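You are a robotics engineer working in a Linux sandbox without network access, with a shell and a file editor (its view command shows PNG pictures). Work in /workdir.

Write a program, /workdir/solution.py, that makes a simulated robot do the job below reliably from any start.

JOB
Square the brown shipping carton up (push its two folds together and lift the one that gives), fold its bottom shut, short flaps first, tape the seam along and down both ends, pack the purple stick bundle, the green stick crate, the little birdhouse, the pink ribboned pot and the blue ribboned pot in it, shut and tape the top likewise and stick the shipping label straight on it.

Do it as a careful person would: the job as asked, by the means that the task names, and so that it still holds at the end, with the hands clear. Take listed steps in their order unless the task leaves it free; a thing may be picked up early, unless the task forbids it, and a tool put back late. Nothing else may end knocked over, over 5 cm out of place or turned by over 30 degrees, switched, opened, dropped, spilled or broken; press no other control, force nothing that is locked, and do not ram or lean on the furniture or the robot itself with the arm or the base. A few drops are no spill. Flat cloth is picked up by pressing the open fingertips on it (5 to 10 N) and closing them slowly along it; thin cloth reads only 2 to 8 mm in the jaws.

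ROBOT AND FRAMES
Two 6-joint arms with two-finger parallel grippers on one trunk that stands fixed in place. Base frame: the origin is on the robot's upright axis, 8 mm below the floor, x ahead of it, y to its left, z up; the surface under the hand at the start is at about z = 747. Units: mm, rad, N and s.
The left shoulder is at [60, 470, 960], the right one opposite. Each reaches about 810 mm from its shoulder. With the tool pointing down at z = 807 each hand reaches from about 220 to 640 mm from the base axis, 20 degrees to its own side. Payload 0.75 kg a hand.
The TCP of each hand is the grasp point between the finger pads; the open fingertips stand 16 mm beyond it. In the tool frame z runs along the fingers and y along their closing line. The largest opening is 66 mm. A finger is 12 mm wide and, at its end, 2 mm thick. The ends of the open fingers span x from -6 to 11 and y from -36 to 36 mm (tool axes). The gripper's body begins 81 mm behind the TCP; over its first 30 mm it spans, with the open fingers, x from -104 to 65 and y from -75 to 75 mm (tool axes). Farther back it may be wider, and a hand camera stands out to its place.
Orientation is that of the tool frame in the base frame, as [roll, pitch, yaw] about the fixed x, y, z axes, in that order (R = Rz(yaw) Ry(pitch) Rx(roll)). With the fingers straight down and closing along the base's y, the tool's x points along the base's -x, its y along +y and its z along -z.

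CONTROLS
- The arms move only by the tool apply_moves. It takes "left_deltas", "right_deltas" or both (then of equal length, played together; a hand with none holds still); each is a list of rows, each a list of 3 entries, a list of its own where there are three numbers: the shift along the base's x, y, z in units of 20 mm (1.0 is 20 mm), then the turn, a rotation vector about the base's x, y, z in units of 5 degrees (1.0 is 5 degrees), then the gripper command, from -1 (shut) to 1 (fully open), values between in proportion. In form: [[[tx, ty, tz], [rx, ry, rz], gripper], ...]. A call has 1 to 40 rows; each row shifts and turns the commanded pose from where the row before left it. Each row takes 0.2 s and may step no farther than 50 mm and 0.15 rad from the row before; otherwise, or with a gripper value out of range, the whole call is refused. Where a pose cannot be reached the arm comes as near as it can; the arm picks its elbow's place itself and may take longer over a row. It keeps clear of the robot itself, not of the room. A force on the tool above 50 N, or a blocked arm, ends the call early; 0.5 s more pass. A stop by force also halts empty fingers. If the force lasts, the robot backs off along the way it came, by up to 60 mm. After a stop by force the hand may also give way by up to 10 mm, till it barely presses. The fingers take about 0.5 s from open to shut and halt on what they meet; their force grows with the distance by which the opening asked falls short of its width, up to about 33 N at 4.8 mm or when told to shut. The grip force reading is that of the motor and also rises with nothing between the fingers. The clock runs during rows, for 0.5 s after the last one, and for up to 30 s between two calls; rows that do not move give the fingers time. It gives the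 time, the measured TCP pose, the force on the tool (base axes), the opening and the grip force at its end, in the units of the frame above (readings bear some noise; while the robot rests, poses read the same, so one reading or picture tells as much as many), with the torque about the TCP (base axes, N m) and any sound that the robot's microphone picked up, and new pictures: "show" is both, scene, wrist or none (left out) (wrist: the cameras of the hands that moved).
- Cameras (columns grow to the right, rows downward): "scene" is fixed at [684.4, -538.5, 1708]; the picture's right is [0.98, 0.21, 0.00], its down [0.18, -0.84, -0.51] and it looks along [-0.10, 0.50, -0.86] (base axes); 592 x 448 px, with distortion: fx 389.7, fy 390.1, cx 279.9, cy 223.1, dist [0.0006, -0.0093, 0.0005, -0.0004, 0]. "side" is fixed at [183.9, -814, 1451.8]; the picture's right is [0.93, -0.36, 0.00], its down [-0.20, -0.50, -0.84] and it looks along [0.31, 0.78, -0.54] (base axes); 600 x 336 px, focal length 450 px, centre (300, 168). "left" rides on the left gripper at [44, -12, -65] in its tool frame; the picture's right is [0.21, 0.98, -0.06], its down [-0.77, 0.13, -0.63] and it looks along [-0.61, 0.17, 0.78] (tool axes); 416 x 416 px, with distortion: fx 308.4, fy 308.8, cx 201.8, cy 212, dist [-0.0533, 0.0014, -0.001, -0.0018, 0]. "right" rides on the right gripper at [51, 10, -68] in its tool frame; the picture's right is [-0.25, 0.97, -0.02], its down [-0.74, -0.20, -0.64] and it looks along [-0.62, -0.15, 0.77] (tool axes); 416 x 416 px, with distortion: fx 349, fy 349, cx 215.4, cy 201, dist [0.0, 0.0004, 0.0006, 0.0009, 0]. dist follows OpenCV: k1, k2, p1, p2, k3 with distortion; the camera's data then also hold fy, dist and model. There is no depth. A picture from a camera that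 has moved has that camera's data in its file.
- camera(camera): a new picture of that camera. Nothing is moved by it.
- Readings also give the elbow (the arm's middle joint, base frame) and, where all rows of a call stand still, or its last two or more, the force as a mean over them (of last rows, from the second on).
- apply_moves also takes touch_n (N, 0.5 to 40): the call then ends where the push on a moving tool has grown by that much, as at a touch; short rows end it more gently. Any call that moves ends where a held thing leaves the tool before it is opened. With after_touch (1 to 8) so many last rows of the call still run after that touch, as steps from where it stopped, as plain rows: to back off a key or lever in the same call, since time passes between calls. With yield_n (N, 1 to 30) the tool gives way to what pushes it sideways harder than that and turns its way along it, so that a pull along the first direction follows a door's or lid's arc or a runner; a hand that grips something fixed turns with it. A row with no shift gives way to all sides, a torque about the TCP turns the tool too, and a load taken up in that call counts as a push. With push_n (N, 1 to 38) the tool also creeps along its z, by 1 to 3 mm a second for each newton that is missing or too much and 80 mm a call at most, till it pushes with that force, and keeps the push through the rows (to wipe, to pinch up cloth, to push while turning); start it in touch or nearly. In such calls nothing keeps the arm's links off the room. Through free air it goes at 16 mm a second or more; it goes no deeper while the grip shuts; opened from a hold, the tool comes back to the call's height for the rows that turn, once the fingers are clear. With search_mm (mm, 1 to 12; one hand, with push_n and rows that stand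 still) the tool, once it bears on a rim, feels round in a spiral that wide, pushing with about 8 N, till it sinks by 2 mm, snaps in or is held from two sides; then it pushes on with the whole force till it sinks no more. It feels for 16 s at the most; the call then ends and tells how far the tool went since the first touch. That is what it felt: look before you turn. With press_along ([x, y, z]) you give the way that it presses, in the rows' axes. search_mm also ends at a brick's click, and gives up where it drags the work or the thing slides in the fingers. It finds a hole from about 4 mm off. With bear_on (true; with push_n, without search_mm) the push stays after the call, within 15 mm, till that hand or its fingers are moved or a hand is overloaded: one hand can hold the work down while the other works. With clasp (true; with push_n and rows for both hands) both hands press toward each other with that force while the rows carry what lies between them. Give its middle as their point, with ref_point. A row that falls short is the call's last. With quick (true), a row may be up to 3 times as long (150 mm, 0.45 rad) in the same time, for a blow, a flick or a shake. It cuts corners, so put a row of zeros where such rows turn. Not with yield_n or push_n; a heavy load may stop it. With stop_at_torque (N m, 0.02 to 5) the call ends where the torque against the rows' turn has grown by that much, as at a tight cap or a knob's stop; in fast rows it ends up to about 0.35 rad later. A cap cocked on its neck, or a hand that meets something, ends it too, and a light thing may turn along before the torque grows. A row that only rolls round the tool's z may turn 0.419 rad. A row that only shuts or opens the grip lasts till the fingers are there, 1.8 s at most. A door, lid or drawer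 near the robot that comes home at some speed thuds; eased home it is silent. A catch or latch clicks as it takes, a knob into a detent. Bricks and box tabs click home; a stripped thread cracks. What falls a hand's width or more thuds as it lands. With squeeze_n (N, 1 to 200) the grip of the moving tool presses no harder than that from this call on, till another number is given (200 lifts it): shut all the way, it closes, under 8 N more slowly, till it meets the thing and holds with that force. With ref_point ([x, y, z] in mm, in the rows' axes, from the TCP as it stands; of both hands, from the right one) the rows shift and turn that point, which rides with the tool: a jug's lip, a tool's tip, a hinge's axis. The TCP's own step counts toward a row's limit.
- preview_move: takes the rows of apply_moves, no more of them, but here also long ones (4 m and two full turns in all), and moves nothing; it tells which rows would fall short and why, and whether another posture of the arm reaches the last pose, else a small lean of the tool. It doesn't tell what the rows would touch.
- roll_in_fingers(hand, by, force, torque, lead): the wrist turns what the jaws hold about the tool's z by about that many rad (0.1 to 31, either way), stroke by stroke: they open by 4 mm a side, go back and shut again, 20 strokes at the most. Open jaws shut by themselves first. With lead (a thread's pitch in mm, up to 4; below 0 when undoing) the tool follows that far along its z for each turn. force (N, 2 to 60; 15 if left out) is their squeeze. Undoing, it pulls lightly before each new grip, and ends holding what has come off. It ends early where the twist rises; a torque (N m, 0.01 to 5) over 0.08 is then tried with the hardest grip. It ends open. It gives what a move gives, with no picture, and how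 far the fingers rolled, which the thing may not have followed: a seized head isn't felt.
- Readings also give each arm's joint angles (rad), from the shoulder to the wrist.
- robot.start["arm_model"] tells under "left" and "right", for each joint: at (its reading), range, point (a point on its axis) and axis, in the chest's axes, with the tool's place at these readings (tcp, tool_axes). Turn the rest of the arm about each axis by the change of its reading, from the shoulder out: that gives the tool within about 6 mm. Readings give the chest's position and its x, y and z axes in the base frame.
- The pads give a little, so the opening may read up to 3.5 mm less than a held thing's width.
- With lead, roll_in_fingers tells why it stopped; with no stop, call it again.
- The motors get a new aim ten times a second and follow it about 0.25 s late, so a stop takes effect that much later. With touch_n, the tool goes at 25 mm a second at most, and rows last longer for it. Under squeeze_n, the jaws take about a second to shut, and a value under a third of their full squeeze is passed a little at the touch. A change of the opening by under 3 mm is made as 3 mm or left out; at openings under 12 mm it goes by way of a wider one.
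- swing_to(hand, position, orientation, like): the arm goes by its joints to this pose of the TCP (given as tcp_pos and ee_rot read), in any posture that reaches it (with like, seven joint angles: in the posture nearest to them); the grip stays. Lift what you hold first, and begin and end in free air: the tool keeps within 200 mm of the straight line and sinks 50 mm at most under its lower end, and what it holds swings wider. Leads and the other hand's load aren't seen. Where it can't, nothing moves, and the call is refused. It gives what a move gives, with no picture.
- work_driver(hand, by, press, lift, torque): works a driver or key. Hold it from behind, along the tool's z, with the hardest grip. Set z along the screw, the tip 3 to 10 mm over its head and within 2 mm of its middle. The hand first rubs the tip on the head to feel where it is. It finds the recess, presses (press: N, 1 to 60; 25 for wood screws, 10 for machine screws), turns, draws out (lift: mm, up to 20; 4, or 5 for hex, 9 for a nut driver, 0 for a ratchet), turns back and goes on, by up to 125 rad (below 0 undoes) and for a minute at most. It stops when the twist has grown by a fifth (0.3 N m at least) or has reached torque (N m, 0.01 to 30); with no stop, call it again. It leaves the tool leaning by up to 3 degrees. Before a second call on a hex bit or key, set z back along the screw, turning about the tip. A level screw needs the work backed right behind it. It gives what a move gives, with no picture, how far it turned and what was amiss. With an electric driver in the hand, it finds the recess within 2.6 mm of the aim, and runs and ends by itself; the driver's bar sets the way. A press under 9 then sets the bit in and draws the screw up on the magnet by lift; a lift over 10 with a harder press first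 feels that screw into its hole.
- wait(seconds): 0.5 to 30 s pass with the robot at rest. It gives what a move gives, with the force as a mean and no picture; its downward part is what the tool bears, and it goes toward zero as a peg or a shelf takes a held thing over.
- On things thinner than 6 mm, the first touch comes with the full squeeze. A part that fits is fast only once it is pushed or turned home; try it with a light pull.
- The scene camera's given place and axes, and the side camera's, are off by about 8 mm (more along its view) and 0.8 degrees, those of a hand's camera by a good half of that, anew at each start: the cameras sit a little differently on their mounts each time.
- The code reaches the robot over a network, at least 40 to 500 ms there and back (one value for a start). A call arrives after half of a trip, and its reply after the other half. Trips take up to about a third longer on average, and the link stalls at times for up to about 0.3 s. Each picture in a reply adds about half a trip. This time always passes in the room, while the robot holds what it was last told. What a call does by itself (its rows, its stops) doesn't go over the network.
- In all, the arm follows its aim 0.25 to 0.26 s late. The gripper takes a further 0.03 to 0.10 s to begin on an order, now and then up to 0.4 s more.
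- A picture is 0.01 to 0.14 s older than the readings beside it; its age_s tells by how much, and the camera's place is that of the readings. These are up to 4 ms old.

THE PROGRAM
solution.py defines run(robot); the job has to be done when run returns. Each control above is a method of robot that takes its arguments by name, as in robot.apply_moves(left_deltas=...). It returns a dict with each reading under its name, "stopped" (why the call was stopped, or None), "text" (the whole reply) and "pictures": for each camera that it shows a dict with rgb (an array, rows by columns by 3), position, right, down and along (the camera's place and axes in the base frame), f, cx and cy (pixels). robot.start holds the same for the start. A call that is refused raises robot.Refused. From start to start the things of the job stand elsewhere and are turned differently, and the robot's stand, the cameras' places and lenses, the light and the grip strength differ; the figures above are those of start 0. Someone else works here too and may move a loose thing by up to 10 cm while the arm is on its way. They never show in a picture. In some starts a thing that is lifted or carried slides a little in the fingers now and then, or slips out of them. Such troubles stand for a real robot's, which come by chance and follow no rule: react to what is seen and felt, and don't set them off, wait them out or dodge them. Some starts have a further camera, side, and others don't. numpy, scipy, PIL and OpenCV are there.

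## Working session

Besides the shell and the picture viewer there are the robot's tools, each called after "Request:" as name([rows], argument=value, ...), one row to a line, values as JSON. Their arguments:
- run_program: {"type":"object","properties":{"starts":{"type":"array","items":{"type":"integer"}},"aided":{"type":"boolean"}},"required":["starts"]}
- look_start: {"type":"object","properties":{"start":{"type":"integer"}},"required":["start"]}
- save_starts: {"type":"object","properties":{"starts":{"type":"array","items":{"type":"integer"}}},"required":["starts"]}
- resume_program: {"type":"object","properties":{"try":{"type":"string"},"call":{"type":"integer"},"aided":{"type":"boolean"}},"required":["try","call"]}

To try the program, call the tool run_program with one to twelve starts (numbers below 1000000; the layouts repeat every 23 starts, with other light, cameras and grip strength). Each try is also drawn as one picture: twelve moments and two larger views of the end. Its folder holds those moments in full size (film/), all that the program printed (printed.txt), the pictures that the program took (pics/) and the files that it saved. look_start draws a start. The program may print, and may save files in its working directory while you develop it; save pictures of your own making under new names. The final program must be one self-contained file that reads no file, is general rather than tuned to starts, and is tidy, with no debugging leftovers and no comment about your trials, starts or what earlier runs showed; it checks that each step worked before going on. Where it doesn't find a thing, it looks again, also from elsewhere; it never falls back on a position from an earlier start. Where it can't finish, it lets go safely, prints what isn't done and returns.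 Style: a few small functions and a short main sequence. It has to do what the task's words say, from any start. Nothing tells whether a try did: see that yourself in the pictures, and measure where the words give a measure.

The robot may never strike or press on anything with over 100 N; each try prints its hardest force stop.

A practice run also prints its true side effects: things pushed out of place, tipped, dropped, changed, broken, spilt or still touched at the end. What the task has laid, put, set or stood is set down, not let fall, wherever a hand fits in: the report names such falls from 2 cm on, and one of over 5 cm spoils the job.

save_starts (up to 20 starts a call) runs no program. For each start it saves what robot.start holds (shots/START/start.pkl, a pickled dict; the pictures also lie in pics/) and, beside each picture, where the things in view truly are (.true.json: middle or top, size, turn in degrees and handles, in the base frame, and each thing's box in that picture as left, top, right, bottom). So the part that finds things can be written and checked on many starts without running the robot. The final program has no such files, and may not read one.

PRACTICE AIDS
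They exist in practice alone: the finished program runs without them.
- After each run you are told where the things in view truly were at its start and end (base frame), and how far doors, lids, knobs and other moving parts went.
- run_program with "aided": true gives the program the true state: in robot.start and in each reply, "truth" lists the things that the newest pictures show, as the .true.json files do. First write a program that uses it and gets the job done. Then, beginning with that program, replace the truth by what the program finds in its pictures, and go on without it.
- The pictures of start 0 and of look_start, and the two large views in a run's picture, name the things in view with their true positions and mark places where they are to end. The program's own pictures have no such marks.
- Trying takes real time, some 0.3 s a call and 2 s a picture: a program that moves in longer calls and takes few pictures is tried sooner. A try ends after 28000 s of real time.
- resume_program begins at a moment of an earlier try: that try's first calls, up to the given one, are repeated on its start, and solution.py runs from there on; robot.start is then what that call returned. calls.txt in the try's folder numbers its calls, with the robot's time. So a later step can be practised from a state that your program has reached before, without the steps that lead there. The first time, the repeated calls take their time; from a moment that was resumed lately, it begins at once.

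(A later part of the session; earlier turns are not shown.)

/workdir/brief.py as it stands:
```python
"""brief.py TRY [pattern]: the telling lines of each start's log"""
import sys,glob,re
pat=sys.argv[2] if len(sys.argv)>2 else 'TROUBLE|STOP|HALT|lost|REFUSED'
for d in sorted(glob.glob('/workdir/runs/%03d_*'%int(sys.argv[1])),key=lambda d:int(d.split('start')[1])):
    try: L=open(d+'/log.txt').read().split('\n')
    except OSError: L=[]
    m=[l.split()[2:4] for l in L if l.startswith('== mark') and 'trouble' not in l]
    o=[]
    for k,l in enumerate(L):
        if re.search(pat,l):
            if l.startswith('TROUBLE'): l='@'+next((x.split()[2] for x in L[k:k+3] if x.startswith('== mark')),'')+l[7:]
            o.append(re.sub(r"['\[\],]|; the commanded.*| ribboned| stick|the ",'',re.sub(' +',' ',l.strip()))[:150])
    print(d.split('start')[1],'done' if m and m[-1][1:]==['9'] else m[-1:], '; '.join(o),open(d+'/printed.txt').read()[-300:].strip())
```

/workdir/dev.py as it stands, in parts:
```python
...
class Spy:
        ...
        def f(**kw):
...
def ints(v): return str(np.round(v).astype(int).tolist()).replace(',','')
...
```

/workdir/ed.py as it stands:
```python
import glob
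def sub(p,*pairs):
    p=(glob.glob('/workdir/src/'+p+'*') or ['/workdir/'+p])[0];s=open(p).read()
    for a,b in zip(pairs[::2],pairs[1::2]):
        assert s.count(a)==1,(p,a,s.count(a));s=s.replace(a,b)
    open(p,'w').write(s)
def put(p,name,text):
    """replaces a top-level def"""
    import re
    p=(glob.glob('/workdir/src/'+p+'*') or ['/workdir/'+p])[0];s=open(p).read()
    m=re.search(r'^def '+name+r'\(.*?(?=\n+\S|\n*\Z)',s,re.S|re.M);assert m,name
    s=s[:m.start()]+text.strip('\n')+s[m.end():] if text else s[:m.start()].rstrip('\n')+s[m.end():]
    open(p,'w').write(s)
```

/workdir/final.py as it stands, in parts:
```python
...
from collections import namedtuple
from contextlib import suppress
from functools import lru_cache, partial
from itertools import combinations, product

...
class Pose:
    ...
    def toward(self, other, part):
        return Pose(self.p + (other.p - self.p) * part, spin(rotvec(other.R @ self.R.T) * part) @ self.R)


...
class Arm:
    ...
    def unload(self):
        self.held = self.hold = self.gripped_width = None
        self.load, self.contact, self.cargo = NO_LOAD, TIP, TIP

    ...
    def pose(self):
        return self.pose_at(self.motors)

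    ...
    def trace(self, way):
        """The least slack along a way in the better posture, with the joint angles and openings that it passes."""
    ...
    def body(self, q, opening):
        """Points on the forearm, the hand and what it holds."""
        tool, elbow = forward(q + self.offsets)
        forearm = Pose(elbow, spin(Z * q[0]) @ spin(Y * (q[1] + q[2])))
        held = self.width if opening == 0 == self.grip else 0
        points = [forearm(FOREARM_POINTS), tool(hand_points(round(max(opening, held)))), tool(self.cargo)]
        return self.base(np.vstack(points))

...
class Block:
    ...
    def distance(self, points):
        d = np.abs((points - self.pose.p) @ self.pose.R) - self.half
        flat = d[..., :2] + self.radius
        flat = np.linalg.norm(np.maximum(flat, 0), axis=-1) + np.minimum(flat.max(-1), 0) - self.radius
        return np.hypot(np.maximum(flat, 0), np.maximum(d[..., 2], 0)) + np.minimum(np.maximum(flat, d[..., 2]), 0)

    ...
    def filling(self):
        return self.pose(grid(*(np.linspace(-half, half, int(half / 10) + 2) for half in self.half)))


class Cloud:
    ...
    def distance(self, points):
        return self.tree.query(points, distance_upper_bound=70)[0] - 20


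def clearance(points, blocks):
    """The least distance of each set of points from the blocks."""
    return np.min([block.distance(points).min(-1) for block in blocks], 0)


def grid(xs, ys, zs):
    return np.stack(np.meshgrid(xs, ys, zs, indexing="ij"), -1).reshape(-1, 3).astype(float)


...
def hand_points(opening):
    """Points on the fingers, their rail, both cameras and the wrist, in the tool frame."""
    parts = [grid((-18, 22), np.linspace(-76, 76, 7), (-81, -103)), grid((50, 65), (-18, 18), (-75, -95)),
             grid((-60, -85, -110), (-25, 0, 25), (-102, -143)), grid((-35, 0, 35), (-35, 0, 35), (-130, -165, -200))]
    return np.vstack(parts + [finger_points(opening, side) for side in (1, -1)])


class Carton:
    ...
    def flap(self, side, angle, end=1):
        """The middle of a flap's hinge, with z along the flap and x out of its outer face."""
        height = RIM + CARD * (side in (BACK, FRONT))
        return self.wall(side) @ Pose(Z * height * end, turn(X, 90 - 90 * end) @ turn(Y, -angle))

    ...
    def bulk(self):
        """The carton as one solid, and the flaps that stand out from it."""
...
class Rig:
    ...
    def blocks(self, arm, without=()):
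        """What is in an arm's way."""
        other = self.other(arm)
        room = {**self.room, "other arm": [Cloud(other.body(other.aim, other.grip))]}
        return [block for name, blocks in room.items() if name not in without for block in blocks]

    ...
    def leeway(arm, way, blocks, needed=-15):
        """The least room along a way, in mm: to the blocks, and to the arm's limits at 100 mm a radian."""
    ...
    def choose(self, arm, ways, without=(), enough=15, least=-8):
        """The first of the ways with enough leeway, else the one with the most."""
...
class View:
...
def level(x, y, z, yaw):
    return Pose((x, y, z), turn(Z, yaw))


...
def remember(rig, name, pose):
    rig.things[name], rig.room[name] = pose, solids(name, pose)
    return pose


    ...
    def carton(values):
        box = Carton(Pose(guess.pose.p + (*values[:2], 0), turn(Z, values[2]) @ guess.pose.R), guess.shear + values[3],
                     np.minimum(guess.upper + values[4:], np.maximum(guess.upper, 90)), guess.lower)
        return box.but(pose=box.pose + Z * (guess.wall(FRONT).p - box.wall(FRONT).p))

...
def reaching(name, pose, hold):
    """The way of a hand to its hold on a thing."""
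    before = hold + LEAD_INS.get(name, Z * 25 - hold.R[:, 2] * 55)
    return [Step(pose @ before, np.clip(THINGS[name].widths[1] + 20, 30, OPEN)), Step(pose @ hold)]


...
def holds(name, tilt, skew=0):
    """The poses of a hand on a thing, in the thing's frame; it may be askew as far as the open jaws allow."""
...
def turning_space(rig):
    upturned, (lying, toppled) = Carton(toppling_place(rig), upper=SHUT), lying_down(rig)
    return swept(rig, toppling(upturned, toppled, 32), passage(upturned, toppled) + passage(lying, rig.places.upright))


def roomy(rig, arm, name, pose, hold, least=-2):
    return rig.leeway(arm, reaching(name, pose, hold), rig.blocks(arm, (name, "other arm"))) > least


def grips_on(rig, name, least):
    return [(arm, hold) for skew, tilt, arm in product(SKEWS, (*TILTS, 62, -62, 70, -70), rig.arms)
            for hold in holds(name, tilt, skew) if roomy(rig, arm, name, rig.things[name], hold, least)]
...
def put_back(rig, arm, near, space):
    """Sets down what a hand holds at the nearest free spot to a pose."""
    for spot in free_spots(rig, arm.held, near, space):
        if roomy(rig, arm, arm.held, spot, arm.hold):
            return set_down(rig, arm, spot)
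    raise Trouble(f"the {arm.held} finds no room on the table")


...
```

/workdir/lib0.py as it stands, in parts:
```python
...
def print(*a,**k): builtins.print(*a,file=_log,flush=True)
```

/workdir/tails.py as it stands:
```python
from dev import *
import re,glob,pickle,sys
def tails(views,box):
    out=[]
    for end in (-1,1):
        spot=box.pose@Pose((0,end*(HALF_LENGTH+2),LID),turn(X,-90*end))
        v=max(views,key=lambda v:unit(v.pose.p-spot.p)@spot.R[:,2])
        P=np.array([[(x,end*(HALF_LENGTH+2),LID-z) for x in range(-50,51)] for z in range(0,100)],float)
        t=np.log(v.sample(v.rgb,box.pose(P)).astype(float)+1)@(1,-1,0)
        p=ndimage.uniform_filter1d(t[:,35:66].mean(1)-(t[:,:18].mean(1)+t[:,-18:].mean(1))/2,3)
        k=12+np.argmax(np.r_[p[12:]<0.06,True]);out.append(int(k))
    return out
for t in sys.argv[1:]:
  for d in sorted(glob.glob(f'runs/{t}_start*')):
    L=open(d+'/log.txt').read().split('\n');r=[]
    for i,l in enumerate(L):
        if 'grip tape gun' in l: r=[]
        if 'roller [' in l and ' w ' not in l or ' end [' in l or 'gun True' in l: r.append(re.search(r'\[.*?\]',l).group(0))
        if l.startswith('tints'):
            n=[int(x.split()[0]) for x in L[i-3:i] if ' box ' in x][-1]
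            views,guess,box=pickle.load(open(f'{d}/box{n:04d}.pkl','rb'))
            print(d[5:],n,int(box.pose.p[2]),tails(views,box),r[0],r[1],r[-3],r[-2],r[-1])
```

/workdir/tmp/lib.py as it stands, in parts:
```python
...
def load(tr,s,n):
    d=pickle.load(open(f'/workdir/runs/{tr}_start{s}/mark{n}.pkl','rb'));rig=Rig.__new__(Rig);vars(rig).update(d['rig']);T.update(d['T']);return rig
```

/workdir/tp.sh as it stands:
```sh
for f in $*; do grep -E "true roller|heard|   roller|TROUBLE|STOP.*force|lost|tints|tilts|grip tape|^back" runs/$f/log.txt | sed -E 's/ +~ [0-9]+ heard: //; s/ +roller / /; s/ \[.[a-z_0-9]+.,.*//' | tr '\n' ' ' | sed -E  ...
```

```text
truly, at the end (base frame, mm): brown shipping carton middle [452.0, 13.0, 783.0], turned -45.0 degrees; purple stick bundle middle [412.0, -29.0, 749.0], turned 166.0 degrees; brown shipping carton inside top [391.0, -49.0, 738.0], turned -45.0 degrees; green stick crate middle [412.0, -97.0, 753.0], turned -76.0 degrees; little birdhouse middle [321.0, -53.0, 768.0], turned -150.0 degrees; pink ribboned pot middle [380.0, 27.0, 768.0], turned 149.0 degrees; blue ribboned pot middle [471.0, -90.0, 768.0], turned -59.0 degrees; shipping label middle [362.0, -79.0, 835.0], turned 45.0 degrees; red tape gun middle [382.0, -357.0, 759.0], turned -4.0 degrees; teal satin reel middle [299.0, -553.0, 738.0], turned -82.0 degrees; orange satin reel middle [349.0, -615.0, 738.0], turned -96.0 degrees; brown shipping carton back top flap middle [363.0, -82.0, 833.0], turned to 90.2 degrees (shut 90.0, open 0.0); brown shipping carton back wall middle [333.0, -113.0, 783.0], turned to 91.3 degrees (shut 90.0, open 0.0); brown shipping carton right top flap middle [448.0, -106.0, 830.0], turned to 89.9 degrees (shut 90.0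, open 0.0); ribbon post middle [333.0, -719.0, 784.0], turned -96.0 degrees
truly, parts that move: brown shipping carton back bottom flap turns from 90 (shut) to 0 (open) degrees: 0 at the start, -3 to 90.3 on the way, 90 at the end; brown shipping carton back wall turns from 90 (shut) to 0 (open) degrees: 178 at the start, 90.5 to 178 on the way, 91.3 at the end; brown shipping carton front bottom flap turns from 90 (shut) to 0 (open) degrees: 0 at the start, -0.8 to 90.3 on the way, 90 at the end; brown shipping carton left bottom flap turns from 90 (shut) to 0 (open) degrees: 0 at the start, -1.7 to 97.7 on the way, 89.7 at the end; brown shipping carton left wall turns from 90 (shut) to 0 (open) degrees: 2 at the start, 2 to 89.5 on the way, 88.7 at the end; brown shipping carton back top flap turns from 90 (shut) to 0 (open) degrees: 0 at the start, -80.9 to 90.3 on the way, 90.2 at the end; brown shipping carton left top flap turns from 90 (shut) to 0 (open) degrees: 0 at the start, -80 to 98.7 on the way, 89.9 at the end; brown shipping carton front top flap turns from 90 (shut) to 0 (open) degrees: 0 at the start, -83.5 to 90.3 on the way, 90.1 at the end

start 131: the program ran to its end; ended at 2736 s after 1294 calls; force stops 0; side effects: none; picture: runs/166_start131/film.png
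truly, at the start (base frame, mm): brown shipping carton middle [384.0, 20.0, 739.0], turned -96.0 degrees; purple stick bundle middle [402.0, 236.0, 749.0], turned 18.0 degrees; brown shipping carton inside top [339.0, 25.0, 826.0], turned -96.0 degrees; green stick crate middle [511.0, 323.0, 753.0], turned 30.0 degrees; little birdhouse middle [654.0, 341.0, 768.0], turned 2.0 degrees; pink ribboned pot middle [608.0, 270.0, 768.0], turned 102.0 degrees; blue ribboned pot middle [604.0, 122.0, 768.0], turned -81.0 degrees; shipping label middle [721.0, -366.0, 812.0], turned -83.0 degrees; brown shipping carton back wall middle [365.0, -149.0, 749.0], turned to 178.0 degrees (shut 90.0, open 0.0); brown shipping carton back bottom flap middle [272.0, -138.0, 749.0], turned to 0.0 degrees (shut 90.0, open 0.0); brown shipping carton left wall middle [388.0, 55.0, 746.0], turned to 2.0 degrees (shut 90.0, open 0.0); brown shipping carton front bottom flap middle [290.0, 30.0, 739.0], turned to 0.0 degrees (shut 90.0, open 0.0); brown shipping carton left bottom flap middle [298.0, 65.0, 746.0], turned to 0.0 degrees (shut 90.0, open 0.0); brown shipping carton right wall middle [361.0, -184.0, 742.0], turned to 2.0 degrees (shut 90.0, open 0.0); brown shipping carton back top flap middle [458.0, -159.0, 749.0], turned to 0.0 degrees (shut 90.0, open 0.0); brown shipping carton right bottom flap middle [272.0, -174.0, 742.0], turned to -0.0 degrees (shut 90.0, open 0.0)
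truly, at the end (base frame, mm): brown shipping carton middle [443.0, 24.0, 789.0], turned -41.0 degrees; purple stick bundle middle [348.0, -24.0, 756.0], turned -131.0 degrees; brown shipping carton inside top [386.0, -41.0, 745.0], turned -41.0 degrees; green stick crate middle [392.0, -75.0, 759.0], turned -69.0 degrees; little birdhouse middle [330.0, 24.0, 775.0], turned 139.0 degrees; pink ribboned pot middle [472.0, -68.0, 775.0], turned 91.0 degrees; blue ribboned pot middle [425.0, -9.0, 771.0], turned -23.0 degrees; shipping label middle [355.0, -67.0, 842.0], turned 48.0 degrees; red tape gun middle [435.0, -371.0, 766.0], turned 23.0 degrees; teal satin reel middle [394.0, -588.0, 745.0], turned -94.0 degrees; orange satin reel middle [394.0, -666.0, 745.0], turned -94.0 degrees; brown shipping carton back top flap middle [360.0, -77.0, 840.0], turned to 90.2 degrees (shut 90.0, open 0.0); brown shipping carton back wall middle [332.0, -109.0, 790.0], turned to 91.2 degrees (shut 90.0, open 0.0); brown shipping carton right top flap middle [446.0, -95.0, 836.0], turned to 89.9 degrees (shut 90.0, open 0.0)
truly, parts that move: brown shipping carton back wall turns from 90 (shut) to 0 (open) degrees: 178 at the start, 91 to 178 on the way, 91.2 at the end; brown shipping carton back bottom flap turns from 90 (shut) to 0 (open) degrees: 0 at the start, -4.4 to 90.3 on the way, 90 at the end; brown shipping carton left wall turns from 90 (shut) to 0 (open) degrees: 2 at the start, 2 to 89 on the way, 88.8 at the end; brown shipping carton front bottom flap turns from 90 (shut) to 0 (open) degrees: 0 at the start, 0 to 90.3 on the way, 90 at the end; brown shipping carton left bottom flap turns from 90 (shut) to 0 (open) degrees: 0 at the start, -0.5 to 96.6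 on the way, 89.7 at the end; brown shipping carton right wall turns from 90 (shut) to 0 (open) degrees: 2 at the start, 2 to 88.9 on the way, 88.8 at the end; brown shipping carton back top flap turns from 90 (shut) to 0 (open) degrees: 0 at the start, -82.9 to 90.3 on the way, 90.2 at the end; brown shipping carton right bottom flap turns from 90 (shut) to 0 (open) degrees: -0 at the start, -0.5 to 99.9 on the way, 89.7 at the end

start 132: the program ran to its end; ended at 2788 s after 1285 calls; force stops 0; side effects: none; picture: runs/166_start132/film.png
truly, at the start (base frame, mm): brown shipping carton middle [445.0, 88.0, 736.0], turned -83.0 degrees; purple stick bundle middle [526.0, 286.0, 747.0], turned 154.0 degrees; brown shipping carton inside top [400.0, 82.0, 823.0], turned -83.0 degrees; green stick crate middle [582.0, 342.0, 751.0], turned 142.0 degrees; little birdhouse middle [645.0, 234.0, 766.0], turned 29.0 degrees; pink ribboned pot middle [732.0, 263.0, 765.0], turned 120.0 degrees; blue ribboned pot middle [416.0, 310.0, 765.0], turned 159.0 degrees; shipping label middle [658.0, -364.0, 810.0], turned -120.0 degrees; brown shipping carton back bottom flap middle [372.0, -92.0, 746.0], turned to 0.0 degrees (shut 90.0, open 0.0); brown shipping carton back wall middle [465.0, -81.0, 746.0], turned to 178.0 degrees (shut 90.0, open 0.0); brown shipping carton front bottom flap middle [351.0, 76.0, 736.0], turned to 0.0 degrees (shut 90.0, open 0.0); brown shipping carton left bottom flap middle [351.0, 112.0, 743.0], turned to 0.0 degrees (shut 90.0, open 0.0); brown shipping carton left wall middle [440.0, 123.0, 743.0], turned to 2.0 degrees (shut 90.0, open 0.0); brown shipping carton back top flap middle [558.0, -70.0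, 746.0], turned to 0.0 degrees (shut 90.0, open 0.0); brown shipping carton front top flap middle [538.0, 99.0, 736.0], turned to 0.0 degrees (shut 90.0, open 0.0); brown shipping carton left top flap middle [530.0, 133.0, 743.0], turned to 0.0 degrees (shut 90.0, open 0.0)
truly, at the end (base frame, mm): brown shipping carton middle [446.0, 28.0, 787.0], turned -39.0 degrees; purple stick bundle middle [355.0, -7.0, 754.0], turned 138.0 degrees; brown shipping carton inside top [391.0, -39.0, 743.0], turned -39.0 degrees; green stick crate middle [450.0, -48.0, 758.0], turned 170.0 degrees; little birdhouse middle [426.0, -118.0, 773.0], turned 5.0 degrees; blue ribboned pot middle [399.0, 16.0, 772.0], turned 32.0 degrees; shipping label middle [362.0, -66.0, 840.0], turned 54.0 degrees; red tape gun middle [411.0, -337.0, 764.0], turned -1.0 degrees; teal satin reel middle [429.0, -553.0, 743.0], turned -94.0 degrees; orange satin reel middle [429.0, -632.0, 743.0], turned -94.0 degrees; brown shipping carton back top flap middle [366.0, -75.0, 838.0], turned to 90.2 degrees (shut 90.0, open 0.0); brown shipping carton back wall middle [339.0, -109.0, 787.0], turned to 91.2 degrees (shut 90.0, open 0.0)
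truly, parts that move: brown shipping carton back bottom flap turns from 90 (shut) to 0 (open) degrees: 0 at the start, -4.8 to 90.3 on the way, 90 at the end; brown shipping carton back wall turns from 90 (shut) to 0 (open) degrees: 178 at the start, 91 to 178 on the way, 91.2 at the end; brown shipping carton front bottom flap turns from 90 (shut) to 0 (open) degrees: 0 at the start, -0.6 to 90.3 on the way, 90 at the end; brown shipping carton left bottom flap turns from 90 (shut) to 0 (open) degrees: 0 at the start, -0.2 to 95.1 on the way, 89.7 at the end; brown shipping carton left wall turns from 90 (shut) to 0 (open) degrees: 2 at the start, 2 to 89 on the way, 88.8 at the end; brown shipping carton back top flap turns from 90 (shut) to 0 (open) degrees: 0 at the start, -82.3 to 90.3 on the way, 90.2 at the end; brown shipping carton front top flap turns from 90 (shut) to 0 (open) degrees: 0 at the start, -82.5 to 90.3 on the way, 90.1 at the end; brown shipping carton left top flap turns from 90 (shut) to 0 (open) degrees: 0 at the start, -75.3 to 94.2 on the way, 89.9 at the end

start 134: the program ran to its end; ended at 2455 s after 1207 calls; force stops 0; side effects: none; picture: runs/166_start134/film.png
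truly, at the start (base frame, mm): brown shipping carton middle [426.0, 81.0, 737.0], turned -95.0 degrees; purple stick bundle middle [285.0, 307.0, 747.0], turned -72.0 degrees; brown shipping carton inside top [381.0, 85.0, 824.0], turned -95.0 degrees; green stick crate middle [371.0, 316.0, 751.0], turned -141.0 degrees; little birdhouse middle [620.0, -34.0, 766.0], turned -118.0 degrees; pink ribboned pot middle [599.0, 199.0, 766.0], turned 133.0 degrees; blue ribboned pot middle [535.0, 296.0, 766.0], turned -168.0 degrees; shipping label middle [673.0, -326.0, 811.0], turned -99.0 degrees; brown shipping carton back bottom flap middle [318.0, -80.0, 747.0], turned to 0.0 degrees (shut 90.0, open 0.0); brown shipping carton back wall middle [411.0, -88.0, 747.0], turned to 178.0 degrees (shut 90.0, open 0.0); brown shipping carton back top flap middle [505.0, -96.0, 747.0], turned to 0.0 degrees (shut 90.0, open 0.0); brown shipping carton front bottom flap middle [332.0, 89.0, 737.0], turned to 0.0 degrees (shut 90.0, open 0.0); brown shipping carton left bottom flap middle [339.0, 124.0, 744.0], turned to 0.0 degrees (shut 90.0, open 0.0); brown shipping carton left wall middle [428.0, 116.0, 744.0], turned to 2.0 degrees (shut 90.0, open 0.0); brown shipping carton front top flap middle [519.0, 74.0, 737.0], turned to 0.0 degrees (shut 90.0, open 0.0); brown shipping carton left top flap middle [518.0, 109.0, 744.0], turned to 0.0 degrees (shut 90.0, open 0.0)
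truly, at the end (base frame, mm): brown shipping carton middle [445.0, 17.0, 788.0], turned -44.0 degrees; purple stick bundle middle [425.0, -40.0, 754.0], turned 166.0 degrees; brown shipping carton inside top [385.0, -45.0, 743.0], turned -44.0 degrees; green stick crate middle [319.0, -1.0, 759.0], turned -31.0 degrees; little birdhouse middle [423.0, -115.0, 774.0], turned 118.0 degrees; pink ribboned pot middle [339.0, -71.0, 771.0], turned 12.0 degrees; blue ribboned pot middle [393.0, 16.0, 773.0], turned -123.0 degrees; shipping label middle [351.0, -75.0, 840.0], turned 46.0 degrees; red tape gun middle [429.0, -341.0, 764.0], turned 0.0 degrees; teal satin reel middle [398.0, -612.0, 743.0], turned -121.0 degrees; brown shipping carton back top flap middle [355.0, -77.0, 838.0], turned to 90.2 degrees (shut 90.0, open 0.0); orange satin reel middle [442.0, -655.0, 743.0], turned -88.0 degrees; brown shipping carton back wall middle [325.0, -108.0, 788.0], turned to 90.3 degrees (shut 90.0, open 0.0)
truly, parts that move: brown shipping carton back bottom flap turns from 90 (shut) to 0 (open) degrees: 0 at the start, -4.3 to 90.3 on the way, 90 at the end; brown shipping carton back wall turns from 90 (shut) to 0 (open) degrees: 178 at the start, 90.2 to 178 on the way, 90.3 at the end; brown shipping carton back top flap turns from 90 (shut) to 0 (open) degrees: 0 at the start, -80.5 to 90.3 on the way, 90.2 at the end; brown shipping carton front bottom flap turns from 90 (shut) to 0 (open) degrees: 0 at the start, 0 to 90.3 on the way, 90 at the end; brown shipping carton left bottom flap turns from 90 (shut) to 0 (open) degrees: 0 at the start, -0.3 to 96.2 on the way, 89.7 at the end; brown shipping carton left wall turns from 90 (shut) to 0 (open) degrees: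 2 at the start, 2 to 89.8 on the way, 89.7 at the end; brown shipping carton front top flap turns from 90 (shut) to 0 (open) degrees: 0 at the start, -81.3 to 90.3 on the way, 90.1 at the end; brown shipping carton left top flap turns from 90 (shut) to 0 (open) degrees: 0 at the start, -75.4 to 105.5 on the way, 89.9 at the end
```

```bash
cd /workdir; python3 brief.py 166 'TROUBLE|HALT|lost|STOP.*force' | cut -c1-200; python3 tails.py 166 | cut -c1-50
```

```text
120 [['382', '3']] @227 purple bundle is not where it was make_room104 <genexpr>104 put_aside81 pick_up107 close_in92 expect23; @503 tape gun finds no room on table seal10 tape_seam138 put_back70; @60
121 done  
122 [['309', '3']] @434 tape gun finds no room on table seal10 tape_seam138 put_back70; @533 tape gun finds no room on table seal10 tape_seam138 put_back70; @644 tape gun finds no room on table seal10
123 [['349', '3']] @470 tape gun finds no room on table seal10 tape_seam138 put_back70; @575 tape gun finds no room on table seal10 tape_seam138 put_back70; @683 tape gun finds no room on table seal10
124 done @298 right arm has no room for its work square_up77 slide_flat134 approach39 clasped129 choose124; @1134 tape gun finds no room on table seal10 tape_seam138 put_back70; @1230 tape gun finds n
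125 [['299', '3']] lost at 0 1 71; @164 blue pot slipped from fingers make_room104 <genexpr>104 put_aside82 hoist134 go68 move55 play36 lose45; @422 tape gun finds no room on table seal10 tape_seam138
127 done !! STOP call 691 stopped in row 3 (left hand): force on tool passed its limit at 50 N (readings are from after the; @692 stopped in row 3 (left hand): force on tool passed its limit at 50 N (
128 done  
129 done @1013 tape does not cover seam and both ends seal10 tape_seam140 expect23; @1130 tape does not cover seam and both ends seal10 tape_seam140 expect23; @1255 tape does not cover seam and both e
131 done lost at 0 3 64; @139 tape gun slipped from fingers make_room99 put_aside82 hoist134 go68 move55 play36 lose45; @199 blue pot is not where it was make_room104 <genexpr>104 put_aside81 pick_up1
132 done @389 tape gun finds no room on table seal10 tape_seam138 put_back70; @1075 tape gun finds no room on table seal10 tape_seam138 put_back70 
134 done @400 tape gun finds no room on table seal10 tape_seam138 put_back70 
166_start121 591 870 [63, 65] [4 -184 32] [0 0 0] 
166_start121 1219 786 [100, 100] [2 -183 29] [2 0 
166_start124 585 874 [61, 59] [5 -183 31] [1 -1 -1
166_start124 1350 790 [100, 100] [7 -184 30] [1 -1
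166_start127 553 873 [62, 63] [0 -183 33] [-1 0 1]
166_start127 1161 789 [100, 100] [2 -182 34] [0 -1
166_start128 398 884 [61, 56] [-1 -185 31] [2 0 5]
166_start128 1040 800 [100, 100] [0 -185 28] [0 0 
166_start129 419 867 [69, 59] [5 -188 32] [-3 -3 -
166_start129 1012 784 [100, 100] [5 -183 34] [-2 -
166_start129 1129 784 [100, 100] [5 -186 32] [-2 -
166_start129 1254 784 [100, 100] [4 -184 32] [-3 -
166_start129 1371 784 [100, 100] [6 -188 32] [-3 -
166_start131 619 878 [60, 62] [4 -183 32] [1 -2 -4
166_start131 1216 794 [100, 100] [6 -183 31] [0 -2
166_start132 515 873 [62, 64] [3 -182 30] [2 -3 1]
166_start132 1200 789 [100, 100] [2 -181 32] [0 -4
166_start134 528 876 [65, 65] [6 -184 31] [-1 -1 -
166_start134 1130 793 [100, 100] [7 -188 30] [-2 -
```

```bash
cd /workdir; cat tmp/lib.py; diff /tmp/src_159/i_tape.py src/i_tape.py | grep -A3 -B3 "hold" | head -30; grep -h "sag\|finds no room\|^back" runs/166_start*/log.txt | cut -c1-20 | tr '\n' ' '; cat > tmp/q9.py <<'E'
from lib import *
for s,n in ((122,435),(123,471),(132,390)):
  import glob
  n=min(int(f.split('mark')[1][:-4]) for f in glob.glob(f'/workdir/runs/166_start{s}/mark*.pkl') if int(f.split('mark')[1][:-4])>=n-2)
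  rig=load(166,s,n);a=rig.right
  way=reaching('tape gun',rig.gun_home,a.hold);least,rows=a.trace(way)
  print(s,least,rig.gun_home.p,rig.table.pose.p)
  for name,bl in rig.room.items(): print('  ',name,round(clearance(np.vstack([a.body(*r) for r in rows]),bl),1),end='')
  print(rig.table.distance(way[1].to(a.cargo)).min(), (way[1].to(a.cargo)[:,2]).min(),way[1].to(hand_points(41))[:,2].min())
E
python3 tmp/q9.py
```

```text
import sys; sys.path.insert(0,'/workdir')
from dev import *
import dev,os
def load(tr,s,n):
    d=pickle.load(open(f'/workdir/runs/{tr}_start{s}/mark{n}.pkl','rb'));rig=Rig.__new__(Rig);vars(rig).update(d['rig']);T.update(d['T']);return rig
---
>     rig.travel({right: [along_wall(rig, UP_FIRST_END), rolling(rig, ONTO_LID + TO_LAST_END), along_wall(rig, DOWN_LAST_END)]})
56c56
<     right.contact = right.hold.inv(ROLLER)
---
>     right.contact, right.cargo = right.hold.inv(ROLLER), (right.hold.inv @ GUN_GRIP)(right.cargo)
80,81c80,83
< def lay_tape(rig, way, push=1):
<     """Rolls the gun along a way, and presses harder at its end until tape is heard coming off the roll; tells how hard."""
--
<     up, down = rolling(rig, UP_FIRST_END), down_last_end(rig)
<     tape_wall(rig, [up[:-2], up[-2:-1]], up[-1])
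---
>     up, down = along_wall(rig, UP_FIRST_END), along_wall(rig, DOWN_LAST_END);log('   tilts',*[round(np.degrees(np.arctan2(-g.R[1,0],-g.R[2,0]))) for g in [rig.carton.pose.inv@s.to@rig.right.hold.inv for s in up[3:]+down]])
>     push = lay_tape(rig, up[:-2])
>     lead_gun(rig, up[-1], press_tape(rig, up[-2:-1], push) or push)
126c127
   sag -3 0.82 TROUBLE the tape gun    sag -12 0.88 TROUBLE the tape gun    sag -11 0.83 TROUBLE the tape gun    sag 0 1.04 back [0 0] -10    sag 1 1.03 back [0 0] -10    sag -5 0.93 TROUBLE the tape gun    sag -10 1.01 TROUBLE the tape gun    sag -17 0.88 TROUBLE the tape gun    sag -3 0.99 TROUBLE the tape gun HALT Trouble('the ta    sag -13 1.12 TROUBLE the tape gun    sag -10 1.10 TROUBLE the tape gun    sag -8 1.07 TROUBLE the tape gun    sag -12 1.01 TROUBLE the tape gun HALT Trouble('the ta    sag -2 0.85 back [0 0] 0    sag -3 0.86 TROUBLE the tape gun    sag -6 0.86 TROUBLE the tape gun    sag -1 0.85 back [0 0] 0    sag -14 1.09 TROUBLE the tape gun    sag -25 0.98    sag -11 0.93 TROUBLE the tape gun    sag -32 0.71    sag -25 0.93    sag -2 0.85 back [0 0] 0    sag -2 0.89 back [0 0] 0    sag 0 1.11 back [46 -46] -21    sag -2 1.10 back [0 0] 0    sag 0 1.15 back [-26 -36] -10    sag -1 1.23 back [0 0] -10    sag -1 1.22 back [0 0] -10    sag 0 1.14 back [0 0] -10    sag -1 1.19 back [0 0] -10    sag -4 0.87 TROUBLE the tape gun    sag -1 0.88 back [17 -56] 10    sag -1 0.94 back [9 -17] 10    sag -3 0.94 TROUBLE the tape gun    sag -2 0.84 back [0 -68] -21    sag -4 0.85 TROUBLE the tape gun    sag -2 0.92 back [-9 0] -10    sag -3 0.75 TROUBLE the tape gun    sag -2 0.73 back [0 -46] -21    sag -2 0.79 back [0 0] 0 122 0.29988300349295227 [ 477.8 -296.5  762.8] [577.5   4.9 733.8]
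   table 1.0   stand 126.4   board 271.1   label 40.9   green stick crate 493.5   little birdhouse 562.0   pink ribboned pot 585.5   blue ribboned pot 581.6   purple stick bundle 476.1   carton 51.7-149.0 734.7802581339794 756.6116837594337
123 0.29964751207790413 [ 471.1 -359.4  771.6] [547.5 -97.5 742.6]
   table 1.0   stand 119.6   board 151.8   label 9.7   purple stick bundle 499.4   little birdhouse 563.2   green stick crate 446.7   pink ribboned pot 560.8   blue ribboned pot 461.6   carton 118.1-149.0 743.56621645868 765.1567295465726
132 0.047480520126771834 [ 422.8 -333.3  766.2] [599.4 -32.6 737.2]
   table 1.0   stand 78.3   board 184.2   label 10.4   purple stick bundle 525.8   green stick crate 581.4   little birdhouse 498.4   blue ribboned pot 552.7   pink ribboned pot 580.6   carton 84.9-149.0 738.1536150484577 760.0508195231886
```

```bash
cd /workdir; python3 - <<'E'
from ed import *
sub('a_','from contextlib import suppress\n','from contextlib import suppress\nfrom copy import copy\n')
put('l_','roomy','''def roomy(rig, arm, name, pose, hold, least=-2):
    """Tells whether the bare hand has room to take or leave a thing at a pose."""
    bare = copy(arm)
    bare.unload()
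    return rig.leeway(bare, reaching(name, pose, hold), rig.blocks(arm, (name, "other arm"))) > least
''')
E
cat > tmp/q9.py <<'E'
from lib import *
import glob
for s,n in ((122,435),(123,471),(132,390),(124,1231),(125,423)):
  n=min(int(f.split('mark')[1][:-4]) for f in glob.glob(f'/workdir/runs/166_start{s}/mark*.pkl') if int(f.split('mark')[1][:-4])>=n-2)
  rig=load(166,s,n);a=rig.right
  dev.set_down=lambda *a:0;dev.log=print
  put_back(rig,a,rig.gun_home,np.vstack([rig.carton.bulk()[0].filling(),turning_space(rig)]))
E
python3 tmp/q9.py; for s in 120 124 125 127 129 131; do echo "== $s"; grep -h "TROUBLE\|lost\|STOP" runs/166_start$s/log.txt | grep -v "finds no room" | cut -c1-170; done
```

```text
back [26 -46] 0
back [17 -17] -10
back [0 -68] -21
back [0 0] 0
back [17 -46] 0
== 120
TROUBLE the purple stick bundle is not where it was ['make_room104', '<genexpr>104', 'put_aside81', 'pick_up107', 'close_in92', 'expect23']
!! STOP call 402 stopped in row 3 (left hand): the held thing left the tool; the commanded pose is now the measured one
!! STOP call 762 stopped in row 9 (right hand): the held thing left the tool; the commanded pose is now the measured one
lost at [-6 -5 38]
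TROUBLE the tape gun slipped from the fingers ['run_tape118', 'take_gun44', 'hoist134', 'go68', 'move55', 'play36', 'lose45']
!! STOP call 782 stopped in row 7 (right hand): the held thing left the tool; the commanded pose is now the measured one
lost at [-4 -2 34]
TROUBLE the tape gun slipped from the fingers ['run_tape118', 'take_gun44', 'hoist134', 'go68', 'move55', 'play36', 'lose45']
== 124
TROUBLE the right arm has no room for its work ['square_up77', 'slide_flat134', 'approach39', 'clasped129', 'choose124']
!! STOP call 474 stopped in row 24 (left hand): the held thing left the tool; the commanded pose is now the measured one
!! STOP call 475 stopped in row 5 (left hand): the held thing left the tool; the commanded pose is now the measured one
== 125
!! STOP call 163 stopped in row 5 (left hand): the held thing left the tool; the commanded pose is now the measured one
lost at [0 1 71]
TROUBLE the blue ribboned pot slipped from the fingers ['make_room104', '<genexpr>104', 'put_aside82', 'hoist134', 'go68', 'move55', 'play36', 'lose45']
!! STOP call 325 stopped in row 26 (left hand): the held thing left the tool; the commanded pose is now the measured one
!! STOP call 327 stopped in row 3 (left hand): the held thing left the tool; the commanded pose is now the measured one
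TROUBLE the right arm cannot reach [ 513. -161. 1185.] ['run_tape129', 'go68', 'move54', 'leg271']
TROUBLE the right arm cannot reach [ 513. -161. 1185.] ['run_tape129', 'go68', 'move54', 'leg271']
TROUBLE the right arm cannot reach [ 515. -160. 1185.] ['run_tape129', 'go68', 'move54', 'leg271']
== 127
!! STOP call 433 stopped in row 29 (left hand): the held thing left the tool; the commanded pose is now the measured one
!! STOP call 691 stopped in row 3 (left hand): the force on the tool passed its limit at 50 N (the readings are from after the 
TROUBLE stopped in row 3 (left hand): the force on the tool passed its limit at 50 N (the readings are from after the stop); the commanded pose is now the measured one ['
== 129
!! STOP call 304 stopped in row 1 (left hand): the held thing left the tool; the commanded pose is now the measured one
TROUBLE the tape does not cover the seam and both ends ['seal10', 'tape_seam140', 'expect23']
TROUBLE the tape does not cover the seam and both ends ['seal10', 'tape_seam140', 'expect23']
TROUBLE the tape does not cover the seam and both ends ['seal10', 'tape_seam140', 'expect23']
== 131
!! STOP call 138 stopped in row 7 (right hand): the held thing left the tool; the commanded pose is now the measured one
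lost at [0 3 64]
TROUBLE the tape gun slipped from the fingers ['make_room99', 'put_aside82', 'hoist134', 'go68', 'move55', 'play36', 'lose45']
TROUBLE the blue ribboned pot is not where it was ['make_room104', '<genexpr>104', 'put_aside81', 'pick_up107', 'close_in92', 'expect23']
!! STOP call 376 stopped in row 30 (left hand): the held thing left the tool; the commanded pose is now the measured one
```

```bash
cd /workdir; sed -n '/mark.* 5 turning/,/mark.* 6 packing/p' runs/166_start124/log.txt | grep -v "true \|lag\|unsettled" | cut -c1-130; cat src/j_pack.py
```

```text
== mark 637 5 turning it over 92s clock 1384
647 near 0.97
669 box [372 -49 791] moved [1 1] -0 shear 0 [-1 -38 0 -38] 0.98 4
679 near 0.97
699 box [371 -49 791] moved [-1 0] -0 shear 0 [-42 -37 -41 -39] 0.97 4
703 saw+ purple stick bundle [665 -177 739] 18 0.87 err [-1 0]
707 saw+ green stick crate [444 188 739] 29 0.94 err [3 0]
711 saw+ little birdhouse [477 276 739] -1 0.93 err [2 0]
714 saw+ pink ribboned pot [306 186 739] 0 0.97 err [3 0]
718 saw+ blue ribboned pot [617 175 739] -1 0.97 err [3 -1]
stowage 4.0 r-30[-24 -48 -135]0.07 l0[12 36 -150]0.19 l42[36 -60 120]0.14 l-30[-48 0 -150]0.24 l15[-12 84 -75]0.19
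724 saw purple stick bundle [666 -178 739] 18 0.82 err [1 -1]
   closer 0.81 [-1.  -0.4]
736 grip purple stick bundle right 28.8
   stowed True [1 0 12] tilt 0
767 box [371 -49 791] moved [0 0] 0 shear 0 [-42 -37 -41 -39] 0.97 4
776 saw green stick crate [445 188 739] 26 0.88 err [4 1]
   closer 0.87 [ 0.1 -0.2]
795 grip green stick crate left 47.0
   stowed True [-2 3 16] tilt 0
822 box [371 -49 791] moved [0 0] -0 shear 0 [-43 -37 -41 -39] 0.97 4
830 saw little birdhouse [478 277 739] -1 0.86 err [3 1]
   closer 0.85 [-0.8 -1. ]
844 grip little birdhouse left 48.5
   stowed True [0 2 32] tilt 0
874 box [371 -49 791] moved [0 0] -0 shear 0 [-43 -37 -41 -39] 0.97 4
882 saw pink ribboned pot [304 186 739] 0 0.91 err [0 0]
   closer 0.90 [-0.6  1.4]
895 grip pink ribboned pot left 49.6
   stowed True [3 -1 58] tilt 8
922 box [341 -60 791] moved [-30 -11] 13 shear 0 [-43 -28 -41 -38] 0.97 4
930 saw blue ribboned pot [618 174 739] 0 0.89 err [4 -1]
   closer 0.88 [-0.1 -0. ]
945 grip blue ribboned pot left 49.0
   stowed True [2 0 31] tilt 0
976 box [341 -60 791] moved [0 0] 0 shear 0 [-42 -28 -41 -38] 0.97 4
== mark 976 6 packing it 407s clock 2026


# ---------------------------------------------------------------- packing

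Berth = namedtuple("Berth", "arm tilt pose room points")
FLOOR = -RIM + CARD / 2


def berths(rig, box, name, gone):
    """Where in the carton a good could be set down, by which arm and with which tilt of the hand."""
    block, found = THINGS[name].blocks[0], []
    spots = grid(np.linspace(-48, 48, 9), np.linspace(-84, 84, 15), (FLOOR,))
    lining = box.but(pose=Pose()).lining()
    for arm, tilt in product(rig.arms, TILTS):
        leeway = access(rig, arm, name, rig.things[name], tilt, rig.blocks(arm, (name, "other arm", *gone))) + 7
        grip = holding(name, tilt)
        shape = np.vstack([block.outline(-0.5), grip(hand_points(2 * block.half[1] + 12))])
        lowest = shape[np.argsort(shape[:, 2])[:70]]
        for R in [turn(Z, yaw) for yaw in range(0, 360, 15)] if leeway > 2 else ():
            wrists = box.pose(spots + R @ grip(-Z * HAND)) + Z * 100 - arm.mount
            room = np.minimum((REACH - np.linalg.norm(wrists, axis=1)) * 0.7, leeway)
            room = np.minimum(room, clearance(spots[:, None] + shape @ R.T, lining))
            found += [Berth(arm, tilt, Pose(spots[k], R), room[k], spots[k] + lowest @ R.T)
                      for k in np.flatnonzero(room > 2)]
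    return found


def lowering(box, name, berth):
    """The way of a hand down into the carton with a good."""
    down = box.pose @ berth.pose @ holding(name, berth.tilt)
    return [down + Z * 185 + 40 * unit((berth.arm.mount - down.p) * (X + Y)), down + Z * 100, down]


def arranged(box, options, placed_last, gap, chance):
    """A berth for each good in turn such that all keep this gap, or None."""
    left = {}
    for name, spots in options.items():
        room = clearance(np.array([spot.points for spot in spots]), placed_last) if placed_last else [gap] * len(spots)
        left[name] = [spot for spot, space in zip(spots, room) if min(space, spot.room) >= gap]
        if not left[name]:
            return None
    if not left:
        return {}
    name = next(iter(left))
    spots = left.pop(name)
    for k in chance.permutation(len(spots))[:3 + len(left)]:
        rest = arranged(box, left, solids(name, spots[k].pose), gap, chance)
        if rest is not None and spots[k].arm.trace(lowering(box, name, spots[k]))[0] > 0:
            return {name: spots[k], **rest}
    return None


def stowage(rig, names):
    """Opens the carton wide and finds the roomiest berths for these goods, beside those that are packed; or None."""
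    for sides in (SHORT, LONG):
        spread_flaps(rig, sides)
    for name in names:
        see(rig, name)
    box = rig.carton
    options = {name: berths(rig, box, name, names[:k]) for k, name in enumerate(names)}
    packed = [block for item in rig.packed.items() for block in solids(*item)]
    for gap in np.arange(12, 1, -0.5) if all(options.values()) else ():
        plan = arranged(box, options, packed, gap, np.random.default_rng(int(2 * gap)))
        if plan is not None:
            log('stowage',gap,*[f'{b.arm.name[0]}{b.tilt}{ints([*b.pose.p[:2],b.pose.yaw])}{b.arm.trace(lowering(box,n,b))[0]:.2f}' for n,b in plan.items()])
            return plan
    return None


def stow(rig, name, berth):
    arm = berth.arm
    pick_up(rig, arm, name, holds(name, berth.tilt))
    hoist(rig, arm)
    above, mouth, down = lowering(rig.carton, name, berth)
    rig.travel({arm: [above, mouth, down]})
    clear = arm.aim
    rig.go(arm, mouth)
    rig.settle(arm)
    rig.go(arm, down + Z * 15, speed=80)
    rig.packed[name] = rig.carton.pose.inv @ lower(rig, arm, down, 12)
    rig.go(arm, mouth, clear, speed=80);stowed_log(rig,arm,name)


def bring_in_reach(rig, names):
    """Moves the goods that are hard to fetch to better places, with the flaps stood up meanwhile."""
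    for name in names:
        if not handy(rig, name, rig.things[name]):
            for sides in (SHORT, LONG):
                gather_flaps(rig, sides)
            put_aside(rig, name, rig.carton.bulk()[0].filling())


def pack(rig):
    names = [name for name in GOODS if name not in rig.packed]
    plan = stowage(rig, names)
    if plan is None:
        bring_in_reach(rig, names)
        plan = stowage(rig, names)
    expect(plan is not None, "the goods find no room in the carton")
    for name, berth in plan.items():
        park(rig, rig.other(berth.arm))
        stow(rig, name, berth)
        see_carton(rig, rig.carton, rig.arms)
```

```bash
cd /workdir; sh tp.sh 166_start129 | cut -c1-330; grep -B8 -A6 "STOP call 691" runs/166_start127/log.txt | cut -c1-330
```

```text
 21.6 true [5 -188 32] tilts -42 -42 -42 -42 68 78 78 r [3 -134 -42] 0.0 1 r [2 -131 -24] 0.3 1 r r rrr [-3 -44 10] 0.0 1 rr [-3 21 12] 0.0 1 r rr rr [0 155 7] 0.0 1 r [2 136 -10] 0.0 1 r [2 136 -42] 0.0 1 snap back [-26 -36] -10 tints [19 19 20 17 17 17 19]
 21.6 true [5 -183 34] tilts -42 -42 -42 -42 65 65 54 r [1 -132 -41] 0.0 1 r [-1 -130 -23] 0.5 1 r r rrr [-2 -44 11] 0.0 1 rr [-2 20 11] 0.0 1 rrr rr [0 156 9] 0.0 1 r [0 133 -10] 0.7 1 r [1 127 -37] 1.2 1 snap back [0 0] -10 tints [19 21 21 18 17 17 0] TROUBLE the tape does not cover the seam and both ends
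 21.6 true [5 -186 32] tilts -42 -42 -42 -42 65 65 54 r [4 -132 -41] 0.0 1 r [1 -131 -22] 0.3 1 r r rrr [-2 -44 11] 0.0 1 rr [-3 21 11] 0.0 1 rrr rr [1 153 8] 0.0 1 r [1 133 -11] 0.7 1 r [2 123 -36] 1.4 1 snap back [0 0] -10 tints [20 21 19 17 17 16 0] TROUBLE the tape does not cover the seam and both ends
 21.6 true [4 -184 32] tilts -42 -42 -42 -42 65 65 54 r [1 -132 -42] 0.0 1 r [-1 -130 -24] 0.3 1 r r rrr [-3 -43 12] 0.0 1 rr [-1 22 12] 0.0 1 rrr rr [0 154 8] 0.0 1 r [2 131 -11] 1.2 1 r [3 126 -28] 1.4 1 snap back [0 0] -10 tints [19 20 19 18 16 16 0] TROUBLE the tape does not cover the seam and both ends
 21.6 true [6 -188 32] tilts -42 -42 -42 -42 65 65 54 r [1 -131 -40] 0.3 1 r [1 -130 -18] 0.3 1 r r rrr [-1 -44 12] 0.0 1 rr [-2 20 11] 0.0 1 rrr rr [0 157 9] 0.0 1 r [1 134 -12] 0.7 1 r [3 124 -38] 1.4 1 snap back [0 0] -10 tints [19 21 19 18 16 16 20] 

     true bbf=90 lbf=90 fbf=90 rbf=90 lsr=7 btf=-41 ltf=-38 ftf=-40 rtf=-39 bw=92 walls off [0 3 -1] [0 3 -1] [-3 0 -1] [3 6 -1]
664 saw+ purple stick bundle [353 200 737] -1 0.88 err [-1 2]
668 saw+ green stick crate [529 155 737] -15 0.93 err [0 2]
674 saw+ little birdhouse [698 227 737] -26 0.90 err [0 4]
681 saw+ pink ribboned pot [620 134 737] 0 0.97 err [2 4]
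684 saw+ blue ribboned pot [485 245 737] 0 0.95 err [0 3]
stowage 5.0 l-15[-12 24 -120]0.29 l-30[24 -48 -60]0.09 l42[-36 -72 60]0.15 l-30[-48 60 165]0.18 l15[48 36 180]0.18
689 saw purple stick bundle [353 199 737] -1 0.85 err [-2 2]
!! STOP call 691 stopped in row 3 (left hand): the force on the tool passed its limit at 50 N (the readings are from after the 
TROUBLE stopped in row 3 (left hand): the force on the tool passed its limit at 50 N (the readings are from after the stop); the commanded pose is now the measured one ['pack102', 'stow72', 'pick_up107', 'close_in92', 'found_from87', 'advance83', 'go68', 'move55', 'play33', 'expect23']
== mark 692 trouble
713 box [371 -49 790] moved [0 0] -0 shear 0 [-41 -33 -42 -38] 0.97 4
     true bbf=90 lbf=90 fbf=90 rbf=90 lsr=7 btf=-41 ltf=-32 ftf=-40 rtf=-39 bw=92 walls off [0 2 -1] [0 3 -1] [-2 0 -1] [3 5 -1]
717 saw+ purple stick bundle [354 198 737] -1 0.87 err [-1 1]
720 saw+ green stick crate [528 154 737] -15 0.93 err [0 1]
```

```bash
cd /workdir; cat > tmp/q9.py <<'E'
from lib import *
import glob
def show(rig,name,tilt):
  a=rig.left;pose=rig.things[name]
  ways=[reaching(name,pose,h) for h in holds(name,tilt)]
  way=rig.choose(a,ways,[name],15);print(name,'leeway',rig.leeway(a,way,rig.blocks(a,[name])),'carton',rig.leeway(a,way,rig.room['carton']))
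  box=rig.carton
  for side in range(4):
    F=box.flap(side,box.upper[side]);h=118-35*(side%2)
    edge=F(grid((0,),np.linspace(-h,h,41),(0,20,40,60,75,86)))
    for part in (0,0.2,0.42,0.7,1):
      P=way[0].to.toward(way[1].to,part);e=P.inv(edge);d,i=cKDTree(hand_points(50)).query(e);k=d.argmin()
      if d[k]<45: print('  side',side,part,'d %.0f'%d[k],'edge pt in tool',ints(e[k]),'hand pt',ints(hand_points(50)[i[k]]))
  return way
rig=load(166,127,692);w=show(rig,'purple stick bundle',-15);print(ints(rig.left.pose.p),ints(w[0].to.p),ints(w[1].to.p))
rig=load(166,124,637);v,g,b=pickle.load(open('/workdir/runs/166_start124/box0874.pkl','rb'));rig.carton=b;rig.room['carton']=b.bulk()
for n in list(GOODS)[:3]: del rig.room[n]
remember(rig,'pink ribboned pot',level(304,186,739,0));w=show(rig,'pink ribboned pot',-30);print(w[1].to.R)
E
python3 tmp/q9.py; grep -n "^69[01]\b\|^ *69[01] " runs/166_start127/calls.txt | cut -c1-200; ls runs/166_start127/pics | awk -F_ '$1>=685 && $1<=800' | grep scene
```

```text
purple stick bundle leeway 4.691730165669455 carton 4.691730165669455
  side 0 0 d 39 edge pt in tool [-55 -75 -35] hand pt [-27 -51 -48]
  side 0 0.2 d 38 edge pt in tool [-56 -75 -51] hand pt [-27 -51 -48]
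  side 0 0.42 d 38 edge pt in tool [-44 -84 -56] hand pt [-18 -76 -81]
  side 0 0.7 d 28 edge pt in tool [-33 -93 -65] hand pt [-18 -76 -81]
  side 0 1 d 26 edge pt in tool [-35 -93 -89] hand pt [-18 -76 -81]
  side 1 0 d 7 edge pt in tool [21 -80 -75] hand pt [22 -76 -81]
  side 1 0.2 d 9 edge pt in tool [15 -82 -81] hand pt [22 -76 -81]
  side 1 0.42 d 8 edge pt in tool [19 -80 -108] hand pt [22 -76 -103]
  side 1 0.7 d 15 edge pt in tool [-3 -77 -104] hand pt [-18 -76 -103]
  side 1 1 d 15 edge pt in tool [-9 -85 -110] hand pt [-18 -76 -103]
[351 188 839] [338 200 838] [353 199 760]
pink ribboned pot leeway 18.820950112621283 carton 18.820950112621283
  side 0 0 d 39 edge pt in tool [-15 98 -48] hand pt [-18 76 -81]
  side 0 0.2 d 28 edge pt in tool [-17 98 -63] hand pt [-18 76 -81]
  side 0 0.42 d 22 edge pt in tool [-20 98 -80] hand pt [-18 76 -81]
  side 0 0.7 d 22 edge pt in tool [-24 98 -102] hand pt [-18 76 -103]
  side 0 1 d 27 edge pt in tool [-30 98 -114] hand pt [-18 76 -103]
  side 1 0.42 d 44 edge pt in tool [-66 61 -32] hand pt [-27 51 -48]
  side 1 0.7 d 37 edge pt in tool [-81 45 -71] hand pt [-85 25 -102]
  side 1 1 d 22 edge pt in tool [-85 45 -94] hand pt [-85 25 -102]
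[[ 0.7  0.6 -0.4]
 [ 0.6 -0.8 -0.3]
 [-0.5  0.  -0.9]]
690:690 1625.2 s apply_moves
691:691 1627.0 s apply_moves
752_scene.json
752_scene.png
```

```bash
cd /workdir; ls runs/166_start124/pics | awk -F_ '$1>=925 && $1<=1010' | grep png | tr '\n' ' '; sed -n '874,922p' runs/166_start124/calls.txt | awk '{printf "%s %s %s; ", $1,$2,substr($4,1,3)}'; ls runs/166_start127/pics | awk -F_ '$1>=735 && $1<=760' | grep png | tr '\n' ' '; cat src/e_sight.py | sed -n '/^def park/,/^def /p' | head -30
```

```text
1005_left.png 1008_left.png 928_left.png 933_right.png 937_right.png 945_left.png 951_left.png 956_left.png 971_left.png 976_left.png 979_left.png 982_right.png 986_right.png 994_left.png 874 1849.6 cam; 875 1855.0 app; 876 1855.9 app; 877 1856.7 app; 878 1864.1 app; 879 1864.9 app; 880 1865.8 app; 881 1866.6 app; 882 1866.8 cam; 883 1869.2 app; 884 1870.4 app; 885 1871.3 app; 886 1872.2 app; 887 1873.1 app; 888 1873.2 cam; 889 1874.4 app; 890 1875.4 app; 891 1876.2 app; 892 1877.9 app; 893 1878.1 cam; 894 1879.1 app; 895 1881.0 app; 896 1882.7 app; 897 1890.5 app; 898 1891.4 app; 899 1893.0 app; 900 1893.9 app; 901 1894.7 app; 902 1895.6 app; 903 1896.7 app; 904 1898.5 app; 905 1899.6 app; 906 1900.8 app; 907 1904.1 app; 908 1904.2 cam; 909 1912.6 app; 910 1913.5 app; 911 1914.3 app; 912 1914.5 cam; 913 1920.0 app; 914 1920.9 app; 915 1921.1 cam; 916 1927.2 app; 917 1928.1 app; 918 1928.2 cam; 919 1933.8 app; 920 1934.7 app; 921 1935.5 app; 922 1935.6 cam; 741_left.png 744_left.png 749_left.png 752_scene.png 
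```

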